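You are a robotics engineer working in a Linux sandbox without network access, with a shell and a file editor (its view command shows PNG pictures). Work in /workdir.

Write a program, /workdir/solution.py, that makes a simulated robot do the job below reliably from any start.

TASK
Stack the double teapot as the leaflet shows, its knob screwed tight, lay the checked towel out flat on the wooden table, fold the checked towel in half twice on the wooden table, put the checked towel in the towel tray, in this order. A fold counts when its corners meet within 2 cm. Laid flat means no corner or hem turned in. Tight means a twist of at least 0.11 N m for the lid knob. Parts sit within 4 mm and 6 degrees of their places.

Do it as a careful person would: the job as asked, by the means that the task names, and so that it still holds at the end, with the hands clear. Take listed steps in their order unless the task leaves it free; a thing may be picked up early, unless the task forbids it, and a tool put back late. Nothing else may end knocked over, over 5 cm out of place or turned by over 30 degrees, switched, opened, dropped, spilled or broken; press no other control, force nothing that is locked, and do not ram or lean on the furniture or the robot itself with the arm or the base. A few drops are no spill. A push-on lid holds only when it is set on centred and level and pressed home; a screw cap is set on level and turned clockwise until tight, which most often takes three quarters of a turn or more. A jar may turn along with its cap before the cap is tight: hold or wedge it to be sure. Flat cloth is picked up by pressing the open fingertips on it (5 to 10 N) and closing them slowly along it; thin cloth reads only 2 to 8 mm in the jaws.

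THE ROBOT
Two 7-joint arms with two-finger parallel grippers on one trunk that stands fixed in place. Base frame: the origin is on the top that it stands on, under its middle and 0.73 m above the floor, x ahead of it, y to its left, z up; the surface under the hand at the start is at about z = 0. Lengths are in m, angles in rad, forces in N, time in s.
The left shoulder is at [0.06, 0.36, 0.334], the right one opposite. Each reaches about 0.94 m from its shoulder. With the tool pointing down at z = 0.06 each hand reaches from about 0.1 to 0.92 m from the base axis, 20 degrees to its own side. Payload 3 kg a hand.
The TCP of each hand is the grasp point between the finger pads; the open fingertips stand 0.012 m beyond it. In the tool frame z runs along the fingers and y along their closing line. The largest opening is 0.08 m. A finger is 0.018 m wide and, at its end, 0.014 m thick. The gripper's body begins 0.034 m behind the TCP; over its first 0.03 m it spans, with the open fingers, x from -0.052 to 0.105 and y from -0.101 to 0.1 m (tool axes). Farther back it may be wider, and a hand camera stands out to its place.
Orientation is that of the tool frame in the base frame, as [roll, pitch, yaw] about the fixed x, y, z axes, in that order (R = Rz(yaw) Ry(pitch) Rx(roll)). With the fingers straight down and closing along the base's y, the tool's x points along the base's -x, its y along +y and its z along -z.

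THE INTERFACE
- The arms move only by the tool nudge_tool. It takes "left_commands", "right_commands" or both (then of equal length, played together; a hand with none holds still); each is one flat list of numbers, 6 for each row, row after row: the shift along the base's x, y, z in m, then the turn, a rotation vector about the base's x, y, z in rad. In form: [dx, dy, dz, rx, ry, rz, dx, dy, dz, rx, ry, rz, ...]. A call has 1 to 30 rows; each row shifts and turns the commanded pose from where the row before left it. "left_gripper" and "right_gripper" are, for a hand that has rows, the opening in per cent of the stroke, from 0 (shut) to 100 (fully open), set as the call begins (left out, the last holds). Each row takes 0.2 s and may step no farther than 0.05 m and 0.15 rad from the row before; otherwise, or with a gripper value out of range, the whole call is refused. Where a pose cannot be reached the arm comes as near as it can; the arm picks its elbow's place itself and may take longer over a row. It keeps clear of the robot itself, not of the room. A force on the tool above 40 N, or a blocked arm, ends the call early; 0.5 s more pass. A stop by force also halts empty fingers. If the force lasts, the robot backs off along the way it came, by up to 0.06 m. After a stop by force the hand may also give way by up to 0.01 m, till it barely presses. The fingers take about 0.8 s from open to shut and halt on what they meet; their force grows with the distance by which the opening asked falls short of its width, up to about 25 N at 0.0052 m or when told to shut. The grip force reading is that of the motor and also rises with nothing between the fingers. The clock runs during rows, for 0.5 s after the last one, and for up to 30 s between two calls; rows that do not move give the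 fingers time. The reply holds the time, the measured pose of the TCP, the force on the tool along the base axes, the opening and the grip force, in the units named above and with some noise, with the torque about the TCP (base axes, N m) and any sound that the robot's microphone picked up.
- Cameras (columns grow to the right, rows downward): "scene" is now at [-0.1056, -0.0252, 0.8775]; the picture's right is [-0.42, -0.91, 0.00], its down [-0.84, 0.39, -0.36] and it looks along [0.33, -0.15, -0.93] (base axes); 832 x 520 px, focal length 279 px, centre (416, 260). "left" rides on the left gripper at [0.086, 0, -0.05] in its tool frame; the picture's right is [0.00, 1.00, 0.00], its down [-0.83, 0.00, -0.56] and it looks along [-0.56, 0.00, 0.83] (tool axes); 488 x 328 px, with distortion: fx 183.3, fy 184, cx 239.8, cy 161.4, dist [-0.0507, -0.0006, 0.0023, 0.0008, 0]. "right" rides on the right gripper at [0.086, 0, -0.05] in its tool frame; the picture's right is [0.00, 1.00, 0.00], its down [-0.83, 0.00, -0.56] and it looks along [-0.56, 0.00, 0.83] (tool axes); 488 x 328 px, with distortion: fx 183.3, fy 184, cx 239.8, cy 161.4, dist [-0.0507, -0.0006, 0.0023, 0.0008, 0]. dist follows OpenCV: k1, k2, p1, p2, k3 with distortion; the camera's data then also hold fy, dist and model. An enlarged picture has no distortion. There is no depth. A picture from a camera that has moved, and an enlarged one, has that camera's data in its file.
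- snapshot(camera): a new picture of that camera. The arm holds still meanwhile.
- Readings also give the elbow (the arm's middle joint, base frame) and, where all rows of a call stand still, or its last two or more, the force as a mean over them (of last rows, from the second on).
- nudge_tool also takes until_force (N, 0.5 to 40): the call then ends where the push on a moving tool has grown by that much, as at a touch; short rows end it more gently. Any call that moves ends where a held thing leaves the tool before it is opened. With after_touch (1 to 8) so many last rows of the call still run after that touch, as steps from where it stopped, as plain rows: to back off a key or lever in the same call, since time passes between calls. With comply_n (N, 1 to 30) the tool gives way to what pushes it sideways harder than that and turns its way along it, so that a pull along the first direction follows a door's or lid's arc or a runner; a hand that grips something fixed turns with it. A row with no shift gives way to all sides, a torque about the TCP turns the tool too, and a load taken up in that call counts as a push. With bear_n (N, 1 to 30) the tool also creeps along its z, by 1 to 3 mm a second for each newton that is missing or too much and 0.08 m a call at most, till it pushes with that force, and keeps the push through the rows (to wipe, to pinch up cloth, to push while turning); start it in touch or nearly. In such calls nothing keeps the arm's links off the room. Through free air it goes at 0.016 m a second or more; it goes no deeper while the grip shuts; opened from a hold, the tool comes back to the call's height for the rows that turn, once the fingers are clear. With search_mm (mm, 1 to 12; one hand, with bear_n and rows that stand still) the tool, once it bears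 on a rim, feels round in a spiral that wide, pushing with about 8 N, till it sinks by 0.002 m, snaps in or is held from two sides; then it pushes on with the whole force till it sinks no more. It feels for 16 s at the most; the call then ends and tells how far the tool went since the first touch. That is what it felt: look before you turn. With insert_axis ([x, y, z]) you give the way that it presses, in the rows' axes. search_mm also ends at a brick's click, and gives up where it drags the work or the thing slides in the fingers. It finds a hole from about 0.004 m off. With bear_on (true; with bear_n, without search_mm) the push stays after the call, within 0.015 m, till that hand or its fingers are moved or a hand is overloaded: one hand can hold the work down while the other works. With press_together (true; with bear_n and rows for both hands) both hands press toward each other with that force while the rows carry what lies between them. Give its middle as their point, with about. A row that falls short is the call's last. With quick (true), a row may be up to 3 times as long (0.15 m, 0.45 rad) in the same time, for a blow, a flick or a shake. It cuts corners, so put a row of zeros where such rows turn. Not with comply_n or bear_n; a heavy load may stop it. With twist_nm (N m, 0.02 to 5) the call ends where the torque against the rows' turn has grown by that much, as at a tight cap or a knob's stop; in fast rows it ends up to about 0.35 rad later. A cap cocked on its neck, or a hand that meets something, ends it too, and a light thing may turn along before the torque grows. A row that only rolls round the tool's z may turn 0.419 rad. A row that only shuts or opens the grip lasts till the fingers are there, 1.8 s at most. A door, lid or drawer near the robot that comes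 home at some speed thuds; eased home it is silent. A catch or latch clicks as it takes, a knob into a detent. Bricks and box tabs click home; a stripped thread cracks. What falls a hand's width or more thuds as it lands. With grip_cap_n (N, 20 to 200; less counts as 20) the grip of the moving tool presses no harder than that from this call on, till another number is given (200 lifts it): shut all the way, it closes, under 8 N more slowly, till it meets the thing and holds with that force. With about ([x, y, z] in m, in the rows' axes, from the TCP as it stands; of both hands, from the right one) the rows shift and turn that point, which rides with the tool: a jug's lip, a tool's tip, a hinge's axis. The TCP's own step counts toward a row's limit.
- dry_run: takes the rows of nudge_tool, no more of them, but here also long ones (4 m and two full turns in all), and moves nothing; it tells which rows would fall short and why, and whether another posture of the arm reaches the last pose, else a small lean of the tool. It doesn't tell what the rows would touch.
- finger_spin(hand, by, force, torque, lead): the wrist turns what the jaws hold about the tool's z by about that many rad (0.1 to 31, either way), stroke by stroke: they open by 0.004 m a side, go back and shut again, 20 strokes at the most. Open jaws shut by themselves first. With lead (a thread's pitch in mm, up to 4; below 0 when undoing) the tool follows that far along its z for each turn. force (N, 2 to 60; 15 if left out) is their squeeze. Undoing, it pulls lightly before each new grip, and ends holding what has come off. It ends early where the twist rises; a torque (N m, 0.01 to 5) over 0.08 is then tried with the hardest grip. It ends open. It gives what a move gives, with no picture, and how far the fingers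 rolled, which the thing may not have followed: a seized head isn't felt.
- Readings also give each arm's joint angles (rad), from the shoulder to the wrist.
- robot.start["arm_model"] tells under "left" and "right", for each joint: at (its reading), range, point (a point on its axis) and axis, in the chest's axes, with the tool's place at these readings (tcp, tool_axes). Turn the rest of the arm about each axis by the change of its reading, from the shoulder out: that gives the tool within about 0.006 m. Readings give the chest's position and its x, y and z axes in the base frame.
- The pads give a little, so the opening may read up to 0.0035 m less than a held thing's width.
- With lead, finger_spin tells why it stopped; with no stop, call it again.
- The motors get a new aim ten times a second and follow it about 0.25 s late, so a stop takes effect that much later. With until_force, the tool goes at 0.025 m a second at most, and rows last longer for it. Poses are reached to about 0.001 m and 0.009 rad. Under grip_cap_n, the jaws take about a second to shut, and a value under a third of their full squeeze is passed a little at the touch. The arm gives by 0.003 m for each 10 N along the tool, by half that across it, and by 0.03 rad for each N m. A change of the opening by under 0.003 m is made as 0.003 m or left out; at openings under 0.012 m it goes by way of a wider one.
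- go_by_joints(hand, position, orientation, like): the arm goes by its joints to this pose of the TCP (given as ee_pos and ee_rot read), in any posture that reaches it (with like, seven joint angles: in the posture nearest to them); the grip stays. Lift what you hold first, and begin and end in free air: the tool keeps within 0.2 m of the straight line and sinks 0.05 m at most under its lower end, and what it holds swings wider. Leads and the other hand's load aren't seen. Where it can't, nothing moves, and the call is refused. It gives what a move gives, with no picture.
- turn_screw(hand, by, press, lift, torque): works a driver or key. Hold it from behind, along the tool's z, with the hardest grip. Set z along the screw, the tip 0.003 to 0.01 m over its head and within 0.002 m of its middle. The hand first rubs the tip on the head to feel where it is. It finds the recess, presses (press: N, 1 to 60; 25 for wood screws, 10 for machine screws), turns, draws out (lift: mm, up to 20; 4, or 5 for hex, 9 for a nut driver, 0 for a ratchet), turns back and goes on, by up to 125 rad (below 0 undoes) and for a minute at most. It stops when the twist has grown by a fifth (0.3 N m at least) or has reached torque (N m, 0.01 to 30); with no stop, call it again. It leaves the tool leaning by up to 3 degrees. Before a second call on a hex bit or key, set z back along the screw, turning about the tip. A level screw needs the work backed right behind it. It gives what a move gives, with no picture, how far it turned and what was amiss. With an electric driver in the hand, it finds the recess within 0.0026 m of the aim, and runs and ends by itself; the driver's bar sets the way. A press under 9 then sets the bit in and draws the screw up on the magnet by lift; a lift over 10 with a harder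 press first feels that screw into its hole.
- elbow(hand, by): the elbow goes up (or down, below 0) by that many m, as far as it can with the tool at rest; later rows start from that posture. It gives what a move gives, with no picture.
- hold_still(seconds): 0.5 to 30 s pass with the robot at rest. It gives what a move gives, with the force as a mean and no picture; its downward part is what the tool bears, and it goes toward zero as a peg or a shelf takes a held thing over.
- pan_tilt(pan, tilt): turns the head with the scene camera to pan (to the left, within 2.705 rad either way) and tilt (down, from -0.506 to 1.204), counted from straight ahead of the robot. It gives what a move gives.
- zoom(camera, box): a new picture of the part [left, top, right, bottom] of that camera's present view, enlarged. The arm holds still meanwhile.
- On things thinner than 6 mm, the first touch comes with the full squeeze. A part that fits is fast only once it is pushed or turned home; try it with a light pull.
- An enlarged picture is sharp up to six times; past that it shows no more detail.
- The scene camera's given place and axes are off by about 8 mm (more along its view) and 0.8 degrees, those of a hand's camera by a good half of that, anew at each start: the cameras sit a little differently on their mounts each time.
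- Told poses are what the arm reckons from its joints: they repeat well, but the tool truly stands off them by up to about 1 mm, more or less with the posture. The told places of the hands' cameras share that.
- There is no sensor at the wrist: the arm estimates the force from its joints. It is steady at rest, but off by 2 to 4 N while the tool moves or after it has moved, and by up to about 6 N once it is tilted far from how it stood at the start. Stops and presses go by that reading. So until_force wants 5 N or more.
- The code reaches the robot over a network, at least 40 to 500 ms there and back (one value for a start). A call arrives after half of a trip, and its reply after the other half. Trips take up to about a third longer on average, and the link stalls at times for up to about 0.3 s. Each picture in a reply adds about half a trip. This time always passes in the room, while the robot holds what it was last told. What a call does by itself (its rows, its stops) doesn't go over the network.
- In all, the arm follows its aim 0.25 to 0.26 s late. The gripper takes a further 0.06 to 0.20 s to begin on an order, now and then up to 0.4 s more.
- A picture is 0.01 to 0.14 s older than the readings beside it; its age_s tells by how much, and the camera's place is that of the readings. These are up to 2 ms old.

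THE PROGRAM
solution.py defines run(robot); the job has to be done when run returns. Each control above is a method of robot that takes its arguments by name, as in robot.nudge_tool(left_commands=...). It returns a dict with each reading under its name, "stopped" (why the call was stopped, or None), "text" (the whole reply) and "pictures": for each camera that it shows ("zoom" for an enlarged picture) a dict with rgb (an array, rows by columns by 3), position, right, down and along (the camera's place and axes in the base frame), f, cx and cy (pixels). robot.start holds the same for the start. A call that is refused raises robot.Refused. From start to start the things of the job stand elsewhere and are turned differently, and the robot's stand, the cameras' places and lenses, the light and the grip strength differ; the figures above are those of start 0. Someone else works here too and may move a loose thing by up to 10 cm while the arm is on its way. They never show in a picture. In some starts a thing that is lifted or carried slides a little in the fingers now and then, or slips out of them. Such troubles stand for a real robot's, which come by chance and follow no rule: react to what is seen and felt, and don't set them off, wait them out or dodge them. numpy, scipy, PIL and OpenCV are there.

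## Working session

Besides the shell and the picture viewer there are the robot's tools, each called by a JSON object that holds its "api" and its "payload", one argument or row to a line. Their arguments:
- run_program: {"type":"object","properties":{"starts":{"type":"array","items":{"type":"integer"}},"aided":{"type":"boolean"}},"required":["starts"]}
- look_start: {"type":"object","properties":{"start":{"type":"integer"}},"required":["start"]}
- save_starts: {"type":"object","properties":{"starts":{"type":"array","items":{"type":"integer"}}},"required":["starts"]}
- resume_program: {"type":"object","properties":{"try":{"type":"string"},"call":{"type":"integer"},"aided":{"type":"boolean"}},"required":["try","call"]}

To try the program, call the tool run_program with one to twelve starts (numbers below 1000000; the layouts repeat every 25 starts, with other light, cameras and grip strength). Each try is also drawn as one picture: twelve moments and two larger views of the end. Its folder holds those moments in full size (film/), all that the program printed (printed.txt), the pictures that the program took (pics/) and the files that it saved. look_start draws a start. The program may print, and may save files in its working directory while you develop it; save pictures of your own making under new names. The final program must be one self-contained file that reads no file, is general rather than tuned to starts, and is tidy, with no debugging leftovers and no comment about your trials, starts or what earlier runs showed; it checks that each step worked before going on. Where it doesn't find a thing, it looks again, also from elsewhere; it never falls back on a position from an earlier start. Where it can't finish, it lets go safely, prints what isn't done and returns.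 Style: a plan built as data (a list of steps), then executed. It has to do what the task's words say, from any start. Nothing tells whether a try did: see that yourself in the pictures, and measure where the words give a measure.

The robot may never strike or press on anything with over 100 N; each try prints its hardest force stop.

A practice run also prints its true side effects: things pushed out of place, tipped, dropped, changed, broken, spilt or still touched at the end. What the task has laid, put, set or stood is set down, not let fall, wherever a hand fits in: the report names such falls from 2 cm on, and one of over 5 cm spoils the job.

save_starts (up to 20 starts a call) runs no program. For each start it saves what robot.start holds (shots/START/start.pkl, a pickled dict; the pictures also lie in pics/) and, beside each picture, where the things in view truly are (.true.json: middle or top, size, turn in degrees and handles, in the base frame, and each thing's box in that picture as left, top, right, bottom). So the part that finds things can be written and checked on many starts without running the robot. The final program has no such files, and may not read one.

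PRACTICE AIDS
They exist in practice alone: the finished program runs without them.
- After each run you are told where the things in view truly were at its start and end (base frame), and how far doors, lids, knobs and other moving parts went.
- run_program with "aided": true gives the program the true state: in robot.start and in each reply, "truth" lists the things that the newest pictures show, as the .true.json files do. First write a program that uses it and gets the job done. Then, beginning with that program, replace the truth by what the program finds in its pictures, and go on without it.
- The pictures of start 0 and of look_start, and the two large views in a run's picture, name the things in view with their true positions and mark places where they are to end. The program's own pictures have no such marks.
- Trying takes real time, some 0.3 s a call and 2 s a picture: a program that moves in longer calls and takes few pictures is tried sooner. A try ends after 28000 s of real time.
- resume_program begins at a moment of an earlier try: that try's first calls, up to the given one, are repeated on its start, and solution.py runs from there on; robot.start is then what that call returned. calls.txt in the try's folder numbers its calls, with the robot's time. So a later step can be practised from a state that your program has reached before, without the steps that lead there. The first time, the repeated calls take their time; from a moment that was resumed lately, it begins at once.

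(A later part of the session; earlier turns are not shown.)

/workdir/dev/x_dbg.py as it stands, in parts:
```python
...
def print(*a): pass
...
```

```bash
cd /workdir && cat src/m_towel.py src/l_cloth.py src/z_plan.py
```

```text
# ---------------------------------------------------------------- the towel

HEM_INSETS = (0.016, 0.024)
Form = namedtuple("Form", "name width depth slack bluntness")
SPREAD = Form("lying flat", SHORT, LONG, 0.016, 0.012)
HALVED = Form("neatly folded once", SHORT / 2, LONG + 0.008, 0.02, 0.03)
QUARTERED = Form("neatly folded twice", 0.15, 0.2, 0.025, 0.03)
TURNED = QUARTERED._replace(width=QUARTERED.depth, depth=QUARTERED.width)


def lane_ends(scene):
    """How far along the table the free lane between the tray and the teapot begins and ends."""
    along = scene.table.along
    last = scene.things[KETTLE].p @ along - KETTLE.radius
    return last - 0.41 if scene.tray is None else (carry(scene.tray, TRAY_RIM) @ along).max(), last


def lane(scene):
    first, last = lane_ends(scene)
    return min((first + last - 0.011) / 2, last - 0.216)


def in_lane(scene, back, height):
    """The point of the lane that is so far back from the table's edge."""
    return lane(scene) * scene.table.along + (scene.table.edge - back) * scene.table.out + UP * height


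def look_at_towel(scene, reach=0.25):
    scene.outline = see_towel(scene, reach)
    return scene.outline.quadrangle(scene.table.along)


def lies(scene, form):
    """Whether the towel, as last seen, has this form."""
    corners = scene.outline.quadrangle(scene.table.along)
    return (np.abs(sides_of(corners) - [form.width, form.depth] * 2).max() < form.slack and scene.outline.misfit(corners) < 0.024
            and max(map(scene.outline.blunt, corners)) < form.bluntness)


def expect(scene, form):
    """The corners of the towel, which an earlier step should have given this form."""
    if scene.outline is None:
        look_at_towel(scene)
    if not lies(scene, form):
        raise Undone("the towel is not " + form.name)
    return scene.outline.quadrangle(scene.table.along)


def confirm(scene, form):
    look_at_towel(scene, 0.07 + max(form.width, form.depth) * 0.45)
    if not lies(scene, form):
        raise Trouble("the towel is not " + form.name)


def hem_axes(ends, side):
    """At the hem's left (0) or right (1) corner: the direction out along the hem, and that into the towel."""
    return level(ends[side] - ends[1 - side]), np.cross(level(ends[1] - ends[0]), UP)


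def hem_grip(scene, side, ends, points, askew=(0, 15, -15, 30, 45)):
    """A grip across the hem near one of its corners, or None if that side's hand cannot work there."""
    outward, inward = hem_axes(ends, side)
    options = (grip_at(ends[side] + 0.015 * inward - HEM_INSETS[side] * outward, turned(rad(angle) * (1 - 2 * side)) @ outward, rad(lean))
               for angle in askew for lean in (0, 8)[:side + 1])
    return next((grip for grip in options if workable(scene, scene.arms[side], grip, points)), None)


def shift_hem(scene, ends, points):
    """Swings the hem by its left corner and draws it along, till both hands can take it; gives the corners' new places."""
    outward, inward = hem_axes(ends, 0)
    presses = [grip_at(ends[0] + 0.045 * inward - 0.03 * outward, camera) for camera in (outward, -outward)]
    for angle, pull in sorted(itertools.product(rad(np.arange(-20, 81, 5)), np.arange(0, 0.16, 0.02)), key=lambda move: 0.3 * abs(move[0]) + move[1]):
        def moved(pose, length):
            return Pose(ends[1] + (pose.p + length * outward - ends[1]) @ turned(angle).T, turned(angle) @ pose.R)

        places = [moved(Pose(ends, np.eye(3)), pull - spare).p for spare in (0, 0.02)]
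        if places[0][0] @ scene.table.out < scene.table.edge - 0.015 and all(
                hem_grip(scene, side, place, points, (0, 15)) for place in places for side in (0, 1)):
            for press in presses:
                path = [press, moved(press, 0), moved(press, pull)]
                if all(workable(scene, scene.right, pose, points) for pose in path):
                    slide(scene, path)
                    return places[0]
    raise Trouble("the towel's hem is out of reach")


def take_hem(scene):
    """Takes a short side of the towel by its corners."""
    table, outline, points = scene.table, scene.outline, scene.obstacles()
    hems = [outline.quadrangle(table.along)[[3, 2]]] if outline.area > 0.9 * LONG * SHORT else []
    hems = [ends for ends in hems + outline.hems() if level(ends[1] - ends[0]) @ (table.along - table.out) > 0.4]
    if not hems:
        raise Trouble("no short side of the towel lies open")
    ends = hems[0]
    for _ in range(4):
        grips = [hem_grip(scene, side, ends, points) for side in (0, 1)]
        if None not in grips:
            return pinch(scene, dict(zip(scene.arms, grips)))
        ends = shift_hem(scene, ends, points)
        look_at_towel(scene)
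        ends = np.array([scene.outline.corner_near(end) for end in ends])
    raise Trouble("the towel's hem is out of reach")


def lay_flat(scene):
    """Hangs the towel from a short side, lays it out toward the table's edge and pats down what the fingers have creased."""
    table, arms = scene.table, scene.arms
    if scene.towel is None:
        scene.towel = in_lane(scene, 0.2, 0)
    look_at_towel(scene)
    if lies(scene, SPREAD):
        return
    take_hem(scene)
    hold = Hold(scene, arms, slack=0.002)
    halfway = unit(hold.way + table.out)
    aside = (HEM_INSETS[0] - HEM_INSETS[1]) / 2 * table.along
    hold.move((in_lane(scene, 0.13, 0.2) + aside, halfway), (in_lane(scene, 0.06, 0.41) + aside, table.out, 10), speed=0.15)
    end = in_lane(scene, 0.068, 0.019) + aside
    last = [(at_height(end - 0.005 * table.out, 0.05), table.out, -15), (end, table.out, -15)]
    hold.drape(*(touch_down(end, table.out, LONG - 0.015, drag, lean) + last for drag in (0.015, 0, -0.015) for lean in (35, 45, 55, 65)), speed=0.12)
    stage(scene, "laid")
    let_lie(scene, arms, PINCH, table.out)
    stage(scene, "let")
    smooth(scene, hold, [(at_height(end + ahead * table.out, TIPS + height), table.out) for ahead, height in ((0, 0.035), (0.005, 0.003), (0.025, 0.003))], 0)
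    scene.towel = in_lane(scene, 0.22, 0)
    confirm(scene, SPREAD)


TUNE = dict(land=0.006, high=0.2)


def fold_once(scene):
    """Lifts the flat towel at two points of its long middle line and lays it down doubled, its crease toward the tray."""
    table, arms, corners = scene.table, scene.arms, expect(scene, SPREAD)
    near, far = corners[:2].mean(0), corners[2:].mean(0)
    axis = level(far - near)
    nears = [grip_at(scene.outline.halfway(near + inset * axis, axis), -axis, rad(10)) for inset in np.arange(0.06, 0.135, 0.01)]
    pinch(scene, {scene.left: grip_at(far - 0.014 * axis, axis),
                  scene.right: next((grip for grip in nears if scene.right.radius(grip.p) > 0.295), nears[-1])}, 0.0015)
    hold = Hold(scene, arms, np.cross(UP, axis))
    hold.move((at_height(hold.middle + 0.02 * table.out, 0.17), hold.way), speed=0.1)
    stage(scene, "doubled")

    def stops(angle, lean):
        way = turned(rad(angle)) @ -table.along
        end = in_lane(scene, 0.02 + (far - hold.middle) @ axis, 0.018) + (0.05 + 0.001 * angle) * way
        return touch_down(end, way, SHORT / 2, 0.04, lean) + [(end - back * way + up * UP, way, 20) for back, up in ((0.03, 0.027), (0.02, 0), (0, 0))]

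    hold.drape(*(stops(angle, lean) for angle in (0, 10, 20, 30) for lean in (20, 30, 40)))
    persist(scene.rig.play, {arm: [np.r_[UP * 0.002, 0, 0, 0]] * 4 for arm in arms}, gap=0.04)
    lift(scene, arms)
    scene.towel = in_lane(scene, 0.21, 0)
    confirm(scene, HALVED)


def jut_out(scene, form, layers):
    """Turns and slides the folded towel till it has this form with its far side just over the table's edge; gives its corners."""
    table = scene.table
    for _ in range(4):
        corners = scene.outline.quadrangle(table.along)
        if (sides_of(corners)[0] < sides_of(corners)[1]) != (form.width < form.depth):
            corners = np.roll(corners, -1, 0)
        far, outward = corners[2:].mean(0), level(corners[2] + corners[3] - corners[0] - corners[1])
        if abs(far @ table.out - table.edge - OVERHANG) < 0.005 and angle_between(outward, table.out) < rad(3):
            return corners
        goal = Pose(table.at_edge(in_lane(scene, 0, 0), OVERHANG + 0.002), swing(outward, table.out))
        press = grip_at(far - min(0.11, form.depth / 2) * outward, np.cross(outward, UP) if form.width < form.depth else outward)
        slide(scene, [press, compose(goal, shifted(press, -far))], STROKE, layers)
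        scene.towel = goal.p - form.depth / 2 * table.out
        confirm(scene, form)
    raise Trouble("the towel does not lie at the table's edge")


def fold_twice(scene):
    """Takes the doubled towel's far end by its faces, draws the rest after it and lays it over on the near end."""
    table, arm, out = scene.table, scene.right, scene.table.out
    expect(scene, HALVED)
    corners = jut_out(scene, HALVED, 2)
    tips = take_overhang(scene, corners[2:], 2)
    beyond = at_height(corners[2] - tips, 0)
    tow(arm, (at_height(tips + 0.007 * out, 0.08), out, 30), (at_height(tips + 0.007 * out, TUNE["high"]), out, 10), (at_height(tips - 0.05 * out, 0.165), out, 0))
    corner = corner_in_view(arm, corners[1] + 0.115 * out, table.along - out)
    seen(scene, corner)
    end = at_height(corner - beyond + (2 * beyond @ out - TUNE["land"]) * out, 0.014)
    tow(arm, (end + 0.042 * out + 0.046 * UP, out, -6))
    tow(arm, (end + 0.012 * out + 0.016 * UP, out, -6), (end, out, -6), speed=0.04)
    stage(scene, "end")
    let_fall_forward(scene, -out)
    scene.towel = at_height(end + 0.08 * out, 0)
    confirm(scene, QUARTERED)


def look_at_tray(scene, along=0.12, out=0.03):
    table = scene.table
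    expected = in_lane(scene, 0.2, 0) - 0.31 * table.along if scene.tray is None else scene.tray.p
    scene.travel(scene.left, PARKED, gap=STROKE)
    scene.travel(scene.right, overhead(scene, expected + along * table.along + out * table.out, 0.42), gap=STROKE)
    return look_at_patch(scene, expected, 0.26, 0.26)


def find_the_tray(scene):
    """Measures the tray's place from above."""
    for along, out in ((0.12, 0.03), (0.2, 0.06), (0.2, -0.08)):
        tray = find_tray([look_at_tray(scene, along, out)])
        if tray is not None:
            scene.tray = tray
            return
    raise Trouble("the tray is not in view")


def in_tray(scene, ahead, aside, height):
    """A stop on the way across the tray, away from the lane; ahead and aside (toward the robot) count from the tray's middle."""
    way = -scene.tray.R[:, 0] * np.sign(scene.tray.R[:, 0] @ scene.table.along)
    return at_height(scene.tray.p + ahead * way + aside * np.cross(UP, way), height), way


def put_in_tray(scene):
    """Takes the folded towel by its first crease, swings it round its hems and draws it over the rim with them trailing."""
    arm, out = scene.right, scene.table.out
    find_the_tray(scene)
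    look_at_towel(scene, 0.16)
    expect(scene, TURNED if lies(scene, TURNED) else QUARTERED)
    tips = take_overhang(scene, jut_out(scene, TURNED, 4)[2:], 4)
    tail = tips - 0.1 * out
    for ahead, aside in itertools.product((0.05, 0.04, 0.03, 0.02), (0.0, 0.012, 0.024)):
        stops = [in_tray(scene, along, aside, height) + (lean,)
                 for along, height, lean in ((-0.17, 0.045, 25), (-0.12, 0.07, 20), (-0.02, 0.07, 10), (ahead - 0.02, 0.022, 5), (ahead, 0.018, 0))]
        swings = np.linspace(0, wrap(bearing(stops[0][0] - tail) - bearing(out)), 4)
        stops = [(at_height(tail + 0.1 * turned(angle) @ out, 0.025), turned(0.8 * angle) @ out, 30) for angle in swings] + stops
        if scene.rig.allows({arm: [towing(*stop) for stop in stops]}):
            break
    tow(arm, *stops[:-4], speed=0.05)
    stage(scene, "swung")
    tow(arm, *stops[-4:-2], speed=0.05)
    stage(scene, "up")
    tow(arm, *stops[-2:], speed=0.04)
    stage(scene, "in")
    let_lie(scene, [arm], 0.04)
    stage(scene, "put")
    scene.towel = scene.tray.p
    scene.outline = Outline(look_at_tray(scene), scene.tray.p, 0.2)
    stage(scene, "free")
    if (np.abs(carry(inverse(scene.tray), scene.outline.points)[:, :2]) > TRAY_HALF + 0.025).any():
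        raise Trouble("the towel is not wholly in the tray")


def chosen(*a):
    pass


def seen(scene, corner):
    pass


def stage(scene, label):
    pass


def peek(arm):
    pass


def note(grips):
    pass


# ---------------------------------------------------------------- handling cloth

TIPS, PINCH = 0.012, 0.05
CLOTH_GAP = 0.0012
OVERHANG, EDGE_GAP, EDGE_LEAN = 0.034, 0.056, 33


def grip_at(point, camera, lean=0.0):
    """The hand with its fingertips on a point of the table, its camera on the given side and its fingers leaning that way."""
    pointing = leaning(camera, lean)
    return Pose(at_height(point, 0.002) - TIPS * pointing, tool_rot(bearing(camera), pointing))


def workable(scene, arm, grip, points):
    poses = [grip, within_reach(arm, shifted(grip, UP * 0.05))]
    return arm.reaches(grip) and all(scene.room(arm, pose, PINCH, points) > 0.008 for pose in poses)


def persist(action, *arguments, **options):
    """Repeats a move that a jolt of force on the cloth has cut short."""
    for _ in range(2):
        try:
            return action(*arguments, **options)
        except Trouble:
            continue
    return action(*arguments, **options)


def approach(scene, grips, gap=PINCH):
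    """Brings the hands over their grips, and checks that the towel still lies there as it was seen."""
    for arm in sorted(grips, key=lambda arm: arm is scene.left):
        scene.travel(arm, within_reach(arm, shifted(grips[arm], UP * 0.05)), gap=gap)
    if not scene.outline.still_lies(scene.right, grips[scene.right].p):
        raise Trouble("the towel is no longer where it was")
    scene.rig.follow({arm: [shifted(grip, UP * 0.025)] for arm, grip in grips.items()})


def press_on(arm, grip, layers=1):
    """Lowers the fingertips till they bear on the cloth."""
    def lower(force):
        drop = arm.pose.p[2] - grip.p[2] + 0.007
        arm.nudge(-UP * drop, int(drop / 0.003) + 1, until_force=force)

    for force in (5, 6, 7, 8, 10):
        persist(lower, force)
        if arm.pose.p[2] < grip.p[2] + 0.002 + 0.002 * layers:
            return
    raise Trouble("the fingers met something above the towel")


def pinch(scene, grips, depth=0.001):
    """Presses the open fingertips on the cloth, closes them all at once and checks that each hand has some."""
    approach(scene, grips)
    for arm, grip in grips.items():
        press_on(arm, grip)
    for share in (1, 0.6, 0.3):
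        with contextlib.suppress(Trouble):
            scene.rig.play({arm: [np.r_[-UP * depth * share, 0, 0, 0]] for arm in grips})
            break
    note(grips)
    persist(scene.rig.play, {arm: [np.zeros(6)] for arm in grips}, gap=0)
    scene.rig.play({arm: [np.r_[UP * 0.006, 0, 0, 0]] * 2 for arm in grips})
    check_held(grips)


def towing(tips, way, lean):
    """The hand with its fingertips at a point, its camera to the right of the way and its fingers trailing by some degrees."""
    pointing = leaning(-way, rad(lean))
    return Pose(tips - TIPS * pointing, tool_rot(bearing(way) - np.pi / 2, pointing))


def tow(arm, *stops, speed=0.08):
    arm.go(*(towing(*stop) for stop in stops), speed=speed)
    check_held([arm])


def take_overhang(scene, side, layers):
    """Takes a side that juts out over the table's edge by its faces: one finger waits above while the other comes from below."""
    table, arm = scene.table, scene.right
    tips = at_height(table.at_edge(side.mean(0), 0.003), 0.002 + 0.002 * layers)
    shut = towing(tips, table.out, EDGE_LEAN)
    below = shut.R[:, 1] * np.sign(shut.R[:, 1] @ table.out)
    grip = shifted(shut, below * EDGE_GAP / 2)
    approach(scene, {arm: grip}, EDGE_GAP)
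    arm.go(grip, speed=0.06)
    stage(scene, "at edge %d" % layers)
    gaps = np.r_[np.linspace(EDGE_GAP, 0.013, 6), 0, 0]
    for before, gap in zip(gaps, gaps[1:]):
        persist(arm.nudge, below * (gap - before) / 2, gap=gap)
    check_held([arm])
    stage(scene, "held %d" % layers)
    return tips


def let_fall_forward(scene, way):
    """Opens the right hand's front finger, so that the held end lies down, and lifts the hand."""
    persist(scene.right.nudge, 0.024 * way + 0.004 * UP, 3, rest=1, gap=PINCH)
    lift(scene, [scene.right])


def check_held(arms):
    if any(arm.gap < CLOTH_GAP for arm in arms):
        raise Trouble("the towel is not between the fingers")


def lift(scene, arms, **options):
    scene.rig.follow({arm: [within_reach(arm, shifted(arm.pose, UP * 0.05))] for arm in arms}, speed=0.1, **options)


def let_lie(scene, arms, gap, way=0 * UP):
    """Opens the fingers and lifts them off the cloth; with a way, only the finger on that side moves."""
    shifts = {arm: arm.pose.R[:, 1] * np.sign(arm.pose.R[:, 1] @ way) * gap / 2 for arm in arms}
    persist(scene.rig.play, {arm: [np.r_[shift / 3, 0, 0, 0]] * 3 + [np.zeros(6)] for arm, shift in shifts.items()}, gap=gap)
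    lift(scene, arms)


def put_down(scene):
    """Lays down whatever the fingers still have of the towel, so that it trails behind them."""
    table, arms = scene.table, [arm for arm in scene.arms if arm.load is None and CLOTH_GAP <= arm.gap < 0.014]
    if arms:
        run = max(min(min(table.edge - 0.05 - arm.pose.p @ table.out, arm.pose.p[2] - 0.04) for arm in arms), 0)
        goals = {arm: Pose(at_height(arm.pose.p + run * table.out, min(arm.pose.p[2], 0.04)), swing(arm.pose.R[:, 1], level(arm.pose.R[:, 1])) @ arm.pose.R)
                 for arm in arms}
        scene.rig.follow({arm: [within_reach(arm, goal)] for arm, goal in goals.items()}, speed=0.1)
        let_lie(scene, arms, PINCH)


def slide(scene, path, gap=PINCH, layers=2):
    """Slides the cloth along a path under the right hand's fingertips."""
    arm = scene.right
    approach(scene, {arm: path[0]}, gap)
    press_on(arm, path[0], layers)
    height = arm.pose.p[2] - 0.0005
    for goal in path[1:]:
        persist(arm.go, Pose(at_height(goal.p, height), goal.R), speed=0.05)
    lift(scene, [arm])


def smooth(scene, hold, stops, gap):
    """Strokes over the cloth with shut fingers, from the first stop on; at the last one they spread to the gap."""
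    scene.rig.follow(hold.paths(stops[:1]), gap=0)
    persist(scene.rig.follow, hold.paths(stops[1:]), speed=0.05)
    if gap:
        persist(scene.rig.play, {arm: [np.zeros(6)] for arm in hold.hands}, gap=gap)
    lift(scene, hold.hands, gap=max(gap, PINCH))


class Hold:
    """The hands that hold the towel, moved as one; way is the level direction in which they will lay it down."""

    def __init__(self, scene, arms, way=None, slack=0.0):
        self.rig, self.middle = scene.rig, np.mean([arm.pose.p for arm in arms], axis=0)
        self.way = np.cross(UP, level(arms[1].pose.p - arms[0].pose.p)) if way is None else way
        frame = inverse(self.frame(self.middle, self.way, 0))
        self.hands = {arm: compose(frame, shifted(arm.pose, slack / 2 * unit(self.middle - arm.pose.p))) for arm in arms}

    @staticmethod
    def frame(middle, way, lean):
        return Pose(middle, turned(bearing(way)) @ turn([0, rad(lean), 0]))

    def poses(self, middle, way, lean=0):
        """The hands' poses; with a lean, in degrees, their fingers trail behind."""
        return {arm: compose(self.frame(middle, way, lean), own) for arm, own in self.hands.items()}

    def reaches(self, *stop):
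        return all(arm.reaches(pose) for arm, pose in self.poses(*stop).items())

    def paths(self, stops):
        return {arm: [self.poses(*stop)[arm] for stop in stops] for arm in self.hands}

    def move(self, *stops, speed=0.12):
        self.rig.follow(self.paths(stops), speed=speed)
        check_held(self.hands)

    def drape(self, *choices, speed=0.08):
        """Lays the hanging cloth out along the first list of stops that the arms can follow, and gives that list."""
        for stops in choices:
            if self.reaches(*stops[0]) and self.rig.allows(self.paths(stops)):
                self.move(stops[0])
                self.move(*stops[1:3], speed=speed)
                self.move(*stops[3:], speed=0.04)
                return stops
        raise Trouble("the arms have no room to lay the towel out")


def touch_down(end, way, length, drag, lean):
    """Two stops from which hanging cloth touches down and is dragged so that its lower end trails."""
    top = at_height(end - (length + drag) * way, length + 0.02)
    return [(top, way, lean), (top + (drag + 0.03) * way - 0.05 * UP, way, lean)]
# ---------------------------------------------------------------- the plan

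Step = namedtuple("Step", "name action arguments tries")
PLAN = [
    Step("find the things", survey, (), 3),
    Step("move parts that would be hard to reach", clear_the_way, (), 4),
    Step("set the teapot on the kettle", stack, (TEAPOT,), 5),
    Step("put the strainer in the teapot", stack, (STRAINER,), 5),
    Step("put the lid on the strainer", stack, (LID,), 5),
    Step("put the collar on the stud", stack, (COLLAR,), 5),
    Step("put the knob on the stud", stack, (KNOB,), 5),
    Step("screw the knob tight", screw_knob, (), 2),
    Step("find the tray", find_the_tray, (), 2),
    Step("lay the towel out flat", lay_flat, (), 6),
    Step("fold the towel once", fold_once, (), 6),
    Step("fold the towel again", fold_twice, (), 6),
    Step("put the towel in the tray", put_in_tray, (), 4),
]


def back_off(scene):
    """Draws the hands up from whatever went wrong; empty fingers open first."""
    for arm in (scene.right, scene.left):
        if arm.pose.p[2] < 0.3:
            if not holds(arm):
                arm.set_gap(min(arm.gap + 0.015, STROKE))
            arm.go(within_reach(arm, shifted(arm.pose, -0.04 * arm.pose.R[:, 2])), speed=0.1)


def trouble_with(scene, name, action, *arguments):
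    """Runs an action; gives what went wrong, or None."""
    try:
        action(scene, *arguments)
    except (Trouble, scene.rig.robot.Refused) as trouble:
        print("%s: %s" % (name, trouble))
        return trouble
    return None


def carry_out(scene, plan):
    """Works through the steps, repeating those that fail or come undone; gives the steps that are left."""
    index, failures = 0, [0] * len(plan)
    while index < len(plan) and failures[index] < plan[index].tries:
        step = plan[index]
        trouble = trouble_with(scene, step.name, step.action, *step.arguments)
        if trouble is None:
            index += 1
        elif isinstance(trouble, Undone):
            index -= 1
        else:
            failures[index] += 1
            scene.outline = None
            for remedy in (put_down, back_off):
                trouble_with(scene, "backing off", remedy)
    return plan[index:]


def run(robot):
    scene = Scene(robot)
    left = carry_out(scene, PLAN)
    trouble_with(scene, "letting go", let_go)
    print("Not done: " + "; ".join(step.name for step in left) if left else "The job is done.")
```

{"api": "resume_program", "payload": {
  "try": "124_start5",
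  "call": 91,
  "aided": true
}}

```text
start 5: the program crashed; ended at 232 s after 28 calls; force stops 0; side effects: none; picture: runs/127_start5/film.png
truly, at the start (base frame, m): enamel kettle middle [0.559, -0.315, 0.06], turned 45.0 degrees; enamel teapot middle [0.733, -0.476, 0.045], turned 49.0 degrees; tea strainer middle [0.85, -0.352, 0.032], turned -153.0 degrees; teapot lid middle [0.762, -0.23, 0.026], turned 89.0 degrees; knob collar middle [0.516, -0.124, 0.004], turned 52.0 degrees; lid knob middle [0.677, -0.117, 0.01], turned -78.0 degrees; checked towel middle [0.387, -0.03, 0.01], its own corners [[0.573, -0.005, 0.001], [0.36, 0.169, 0.001], [0.385, -0.038, 0.012], [0.399, -0.235, 0.002]], 60% lying open; wooden table top [0.265, -0.251, 0.0], turned 135.0 degrees; towel tray top [0.156, 0.129, 0.004], turned 133.0 degrees; teapot leaflet middle [0.49, -0.661, 0.133], turned 138.0 degrees; drying board middle [0.622, -0.339, 0.005], turned 135.0 degrees
truly, at the end (base frame, m): enamel kettle middle [0.559, -0.315, 0.06], turned 45.0 degrees; enamel teapot middle [0.733, -0.476, 0.045], turned 49.0 degrees; tea strainer middle [0.85, -0.352, 0.032], turned -153.0 degrees; teapot lid middle [0.762, -0.23, 0.026], turned 89.0 degrees; knob collar middle [0.536, -0.122, 0.004], turned -3.0 degrees; lid knob middle [0.677, -0.117, 0.01], turned -78.0 degrees; checked towel middle [0.496, 0.026, 0.003], its own corners [[0.387, 0.046, 0.006], [0.391, 0.067, 0.001], [0.379, 0.067, 0.001], [0.386, 0.054, 0.005]], 28% lying open; wooden table top [0.265, -0.251, 0.0], turned 135.0 degrees; towel tray top [0.156, 0.129, 0.004], turned 133.0 degrees
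Traceback (most recent call last):
  File "solution.py", line 2138, in run
    sc=resumed(robot,0.15); put_in_tray(sc)
                            ~~~~~~~~~~~^^^^
  File "solution.py", line 1877, in put_in_tray
    tips = take_overhang(scene, jut_out(scene, TURNED, 4)[2:], 4)
                                ~~~~~~~^^^^^^^^^^^^^^^^^^
  File "solution.py", line 1824, in jut_out
    confirm(scene, form)
    ~~~~~~~^^^^^^^^^^^^^
  File "solution.py", line 1706, in confirm
    raise Trouble("the towel is not " + form.name)
<run_path>.Trouble: the towel is not neatly folded twice
```

```bash
cd /workdir && cat runs/127_start5/printed.txt | cut -c1-220 | tail -30; ls runs/127_start5/pics | tail; cat src/k_outline.py
```

```text
Traceback (most recent call last):
  File "solution.py", line 2138, in run
    sc=resumed(robot,0.15); put_in_tray(sc)
                            ~~~~~~~~~~~^^^^
  File "solution.py", line 1877, in put_in_tray
    tips = take_overhang(scene, jut_out(scene, TURNED, 4)[2:], 4)
                                ~~~~~~~^^^^^^^^^^^^^^^^^^
  File "solution.py", line 1824, in jut_out
    confirm(scene, form)
    ~~~~~~~^^^^^^^^^^^^^
  File "solution.py", line 1706, in confirm
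    raise Trouble("the towel is not " + form.name)
<run_path>.Trouble: the towel is not neatly folded twice
134_zoom.json
134_zoom.png
139_zoom.json
139_zoom.png
143_zoom.json
143_zoom.png
145_zoom.json
145_zoom.png
155_zoom.json
155_zoom.png
# ---------------------------------------------------------------- seeing the towel

LONG, SHORT = 0.392, 0.292
STEP = 0.002


class Outline:
    """The towel's border, anticlockwise in even steps, as far as a view shows it."""

    def __init__(self, view, middle, reach, colour="cloth", cell=0.0015, height=0.003):
        axis = np.arange(-reach, reach, cell)
        points = at_height(middle, height) + np.stack(np.meshgrid(axis, axis, [0.0]), -1)[:, :, 0]
        checks = grown(view.paint("check", points), -0.002 / cell)
        mask = view.paint(colour, points) & grown(checks, 0.03 / cell)
        for cells in (-1, 3, -5, 3):
            mask = grown(mask, cells)
        mask = largest(mask)
        if mask.sum() * cell ** 2 < 0.001:
            raise Trouble("the towel is not in view")
        border = max(cv2.findContours(mask.astype(np.uint8), cv2.RETR_EXTERNAL, cv2.CHAIN_APPROX_NONE)[0], key=len)[::-1, 0]
        line = gaussian_filter1d(points[border[:, 1], border[:, 0]] * [1, 1, 0], 0.002 / cell, axis=0, mode="wrap")
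        run = np.r_[0, np.cumsum(norm(np.diff(line, axis=0)))]
        picks = np.searchsorted(run, np.arange(0, run[-1], STEP))
        clear = grown(np.pad(view.sees(points)[1:-1, 1:-1], 1), -0.005 / cell)
        self.points, self.seen = line[picks], clear[border[picks, 1], border[picks, 0]]
        self.area, self.middle = cv2.contourArea(border) * cell ** 2, points[mask].mean(0) * [1, 1, 0]

    def between(self, first, last):
        return np.roll(self.points, -first, 0)[:(last - first) % len(self.points)]

    def tip(self, index, near=4, far=20):
        """The corner near a point of the border: where the lines of its two legs, from near to far steps off, cross."""
        legs = [np.array_split(self.points[(index + side * np.arange(near, far)) % len(self.points)], 2) for side in (1, -1)]
        (a, u), (b, v) = [(np.vstack(leg).mean(0), unit(leg[1].mean(0) - leg[0].mean(0))) for leg in legs]
        crossing = np.cross(u, v)[2]
        return a + u * np.cross(b - a, v)[2] / crossing if crossing > 0.5 else self.points[index]

    def blunt(self, corner):
        """How much of a corner is missing."""
        return norm(self.points - self.tip(norm(self.points - corner).argmin(), 14, 40)).min()

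    def farthest(self, direction):
        return int(np.where(self.seen, self.points @ direction, -np.inf).argmax())

    def corners(self):
        """Where the border turns sharply outward."""
        ahead, behind = (unit(np.roll(self.points, -side * 18, 0) - self.points) for side in (1, -1))
        angles = np.arctan2(np.cross(ahead, behind)[:, 2], (ahead * behind).sum(1)) % (2 * np.pi)
        return np.flatnonzero((angles == minimum_filter1d(angles, 36, mode="wrap")) & (angles < rad(118)) & self.seen)

    def corner_near(self, point):
        tips = [self.tip(index) for index in self.corners()]
        if not tips or norm(tips - point).min() > 0.04:
            raise Trouble("a corner of the towel is not where it should be")
        return tips[norm(tips - point).argmin()]

    def hems(self):
        """The short sides that lie stretched out, smoothest first, each as its two corners in clockwise order."""
        found = []
        for first, last in itertools.permutations(self.corners(), 2):
            ends, points = np.array([self.tip(last), self.tip(first)]), self.between(first, last)
            roughness = np.median(np.abs(np.cross(unit(ends[1] - ends[0]), points - ends[0])[:, 2]))
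            if abs(norm(ends[1] - ends[0]) - SHORT) < 0.025 and roughness < 0.006:
                found.append((roughness + 0.3 * abs(norm(ends[1] - ends[0]) - SHORT), ends))
        return [ends for _, ends in sorted(found, key=lambda hem: hem[0])]

    def quadrangle(self, along):
        """The four corners, anticlockwise from the one that lies back along the direction and to its right."""
        angle = rad(cv2.minAreaRect(self.points[:, :2].astype(np.float32))[2])
        angle = bearing(along) + wrap(4 * (angle - bearing(along))) / 4
        return np.array([self.tip(self.farthest(heading(angle + rad(45 + 90 * i)))) for i in (2, 3, 0, 1)])

    def halfway(self, point, axis):
        """The middle between the borders to either side of a point on the axis."""
        across = np.cross(axis, UP)
        offsets = (self.points[np.abs((self.points - point) @ axis) < 0.02] - point) @ across
        return point + across * (offsets[offsets > 0].mean() + offsets[offsets < 0].mean()) / 2

    def misfit(self, corners):
        """How far the border is from the figure with these corners, and the corners from the border."""
        sides = np.min([segment_distance(self.points, a, b) for a, b in zip(corners, np.roll(corners, 1, 0))], axis=0)
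        return max(sides.max(), cKDTree(self.points).query(corners)[0].max())

    def still_lies(self, arm, point):
        """Whether the arm's camera shows cloth and bare table round the point where the outline has them."""
        spots = at_height(point, 0.003) + sheet([-0.07, -0.07, 0], [0.14, 0, 0], [0, 0.14, 0], 0.005)
        view, border = look(arm, spots), self.points[:, :2].astype(np.float32)
        spots = spots[view.sees(spots)]
        depths = np.array([cv2.pointPolygonTest(border, spot[:2].tolist(), True) for spot in spots])
        bare = view.paint("wood", spots)
        return (bare & (depths > 0.008)).sum() + (view.paint("check", spots) & (depths < -0.022)).sum() < 10


def sides_of(corners):
    """The lengths of a quadrangle's sides, from its first corner on."""
    return norm(np.roll(corners, -1, 0) - corners)


def corner_in_view(arm, near, direction):
    """The corner of the towel that lies on the table toward the direction, as the arm's camera sees it from where it is."""
    outline = Outline(look(arm, at_height(near, 0.003) + box([-0.08, -0.08, 0], [0.08, 0.08, 0])), near, 0.09, "cool")
    return outline.corner_near(outline.points[outline.farthest(direction)])


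def see_towel(scene, reach=0.25):
    """The towel's whole outline from above; also looks for it where it is not expected."""
    table = scene.table
    scene.travel(scene.left, PARKED, gap=STROKE)
    places = [scene.towel + a * table.along + b * table.out for a, b in ((0, 0), (-0.2, 0), (0.1, -0.15))]
    for height in (0.24 + reach / 2, 0.46, 0.46, 0.46):
        scene.travel(scene.right, overhead(scene, scene.towel, height), gap=STROKE)
        view = look_at_patch(scene, scene.towel, reach, reach)
        try:
            outline = Outline(view, scene.towel, 1.4 * reach)
        except Trouble:
            places.append(places.pop(0))
            scene.towel, reach = places[0], 0.35
            continue
        scene.towel, reach = outline.middle, max(reach, 0.3)
        if outline.seen.all():
            table.measure_edge(view, outline.middle)
            return outline
    raise Trouble("the towel is not wholly in view")
```

View /workdir/runs/127_start5/film.png

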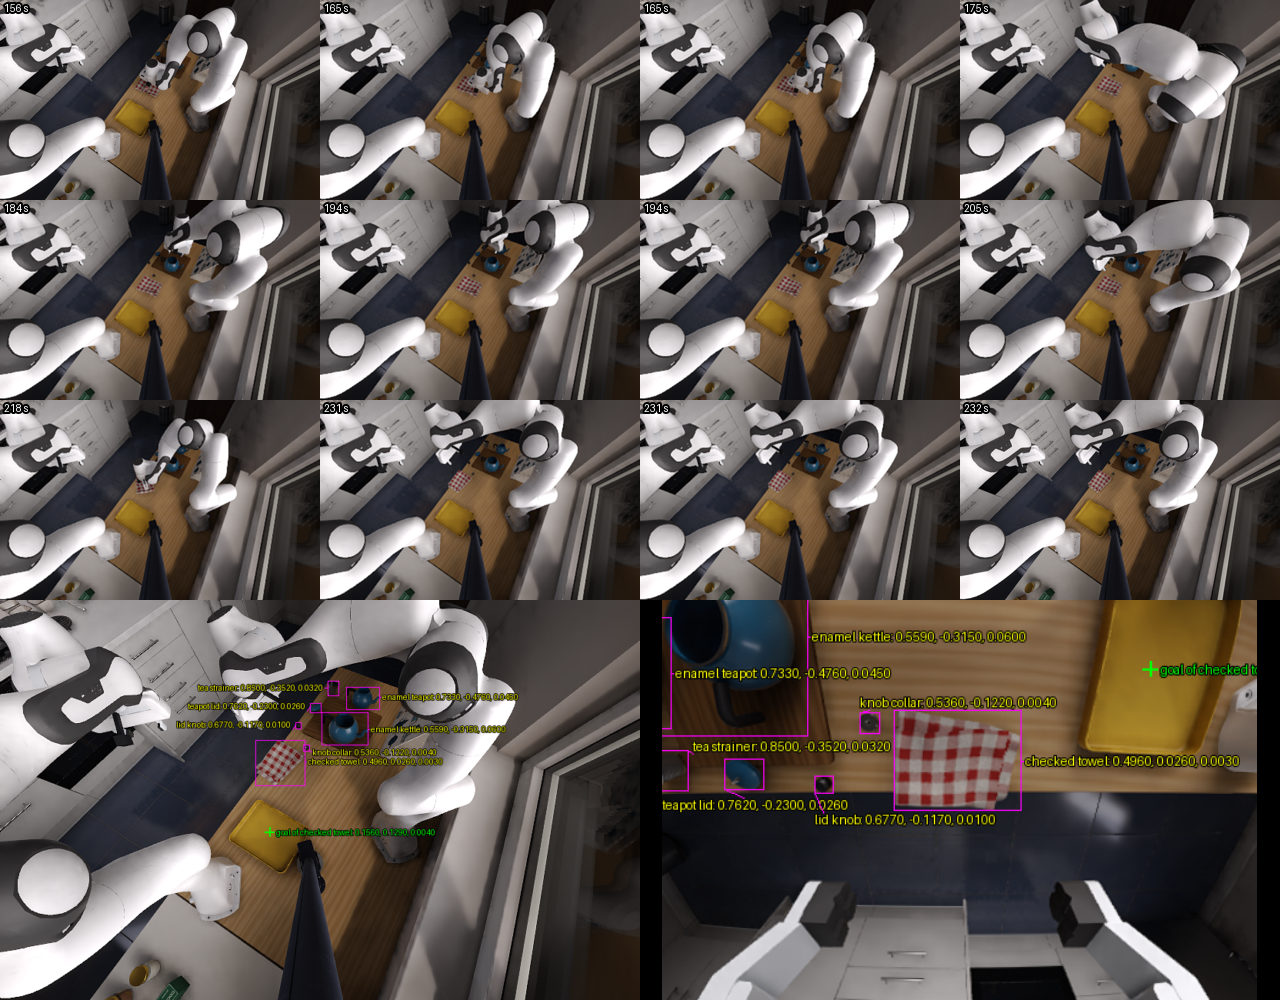

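```bash
cd /workdir && cat dev/ol; cat dev/last; tail -32 runs/127_start5/calls.txt | cut -c1-150; ls runs/127_start5/pics | tail -30 | tr '\n' ' '
```

```text
#!/usr/bin/env python
# ol RUN start:call ... : outlines drawn on pictures
import sys; sys.path.insert(0,'/workdir/dev')
from t_corner import *
from truth import truth
M={int(f.split('start')[1].split('/')[0]):json.load(open(f)) for f in sorted(glob.glob('/workdir/runs/*/mount.json'))}
ims=[]
for a in sys.argv[2:]:
    st,c=map(int,a.split(':')); D=json.load(open('/workdir/runs/%s_start%d/data.json'%(sys.argv[1],st))); d=min([e for v in D.values() for e in v],key=lambda e:abs(e['c']-c))
    f=rad(truth(st%25)['wooden table']['yaw']-90); out,along=heading(f),heading(f-np.pi/2); C=np.array(d['C'])/1000@np.array([along,out,UP])
    P=picture(sys.argv[1],st,c); v=View(P,np.array(M[st][0]),np.array(M[st][1])); o=Outline(v,C.mean(0),0.35); im=P['rgb'].copy(); im=np.clip(im*(110/im.mean()),0,255).astype(np.uint8)
    for p in v.project(o.points+UP*0.003): im[int(p[1]+.5)%im.shape[0],int(p[0]+.5)%im.shape[1]]=(0,255,0)
    for p in v.project(o.quadrangle(along)+UP*0.003): cv2.circle(im,tuple(int(x+.5) for x in p),2,(0,0,255),-1)
    for p in v.project(C): cv2.circle(im,tuple(int(x+.5) for x in p),1,(255,255,0),-1)
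    ims.append(im[:,60:-60]); print(a,[int(1000*o.blunt(q)) for q in o.quadrangle(along)])
cv2.imwrite('/workdir/pics/m0.png',np.hstack(ims)[...,::-1])
#!/bin/bash
# last N scale RUN... : montage of the last N pictures of each run folder
n=$1; sc=$2; shift 2; f=""
for r in "$@"; do for d in /workdir/runs/${r}*; do f="$f $(ls $d/pics/*.png | tail -$n)"; done; done
G=${G:-0.8} python /workdir/dev/mont.py /workdir/pics/m0.png ${C:-$n} $sc $f
88 168.6 s nudge_tool
89 172.2 s nudge_tool
90 172.6 s zoom
91 173.3 s zoom
92 174.6 s nudge_tool
93 176.3 s nudge_tool
94 176.7 s zoom
95 179.6 s nudge_tool
96 180.0 s zoom
97 184.0 s nudge_tool
98 184.4 s zoom
99 188.5 s nudge_tool
100 188.9 s zoom
101 193.4 s nudge_tool
102 193.8 s zoom
103 196.2 s nudge_tool
104 197.2 s nudge_tool
105 201.2 s nudge_tool
106 201.6 s zoom
107 202.9 s nudge_tool
108 205.0 s nudge_tool
109 205.3 s zoom
110 209.1 s nudge_tool
111 209.5 s zoom
112 211.0 s nudge_tool
113 213.9 s nudge_tool
114 218.4 s nudge_tool
115 222.7 s nudge_tool
116 224.3 s nudge_tool
117 225.4 s nudge_tool
118 231.1 s nudge_tool
119 231.5 s zoom
121_zoom.json 121_zoom.png 125_zoom.json 125_zoom.png 127_zoom.json 127_zoom.png 130_zoom.json 130_zoom.png 132_zoom.json 132_zoom.png 134_zoom.json 134_zoom.png 139_zoom.json 139_zoom.png 143_zoom.json 143_zoom.png 145_zoom.json 145_zoom.png 155_zoom.json 155_zoom.png 
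```

```bash
cd /workdir && python3 -c "
from PIL import Image
a=[Image.open('runs/127_start5/pics/%s_zoom.png'%n) for n in (143,155)]
print([i.size for i in a])
W=sum(i.width for i in a); m=Image.new('RGB',(W,max(i.height for i in a)))
x=0
for i in a: m.paste(i,(x,0)); x+=i.width
m.thumbnail((1300,700)); m.save('pics/m0.png')"
```

```text
[(488, 327), (488, 327)]
```

View /workdir/pics/m0.png

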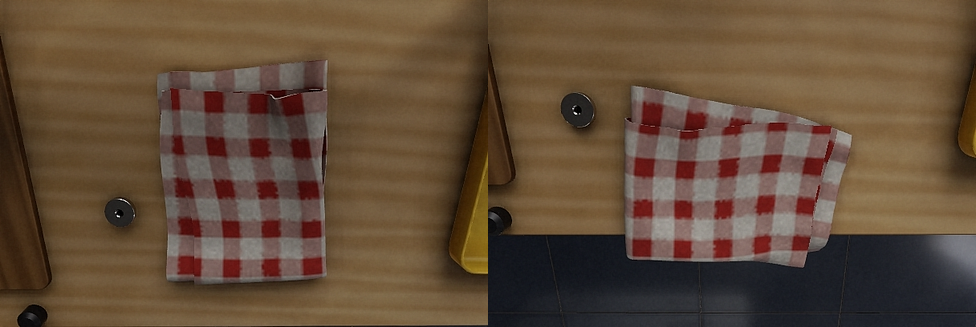

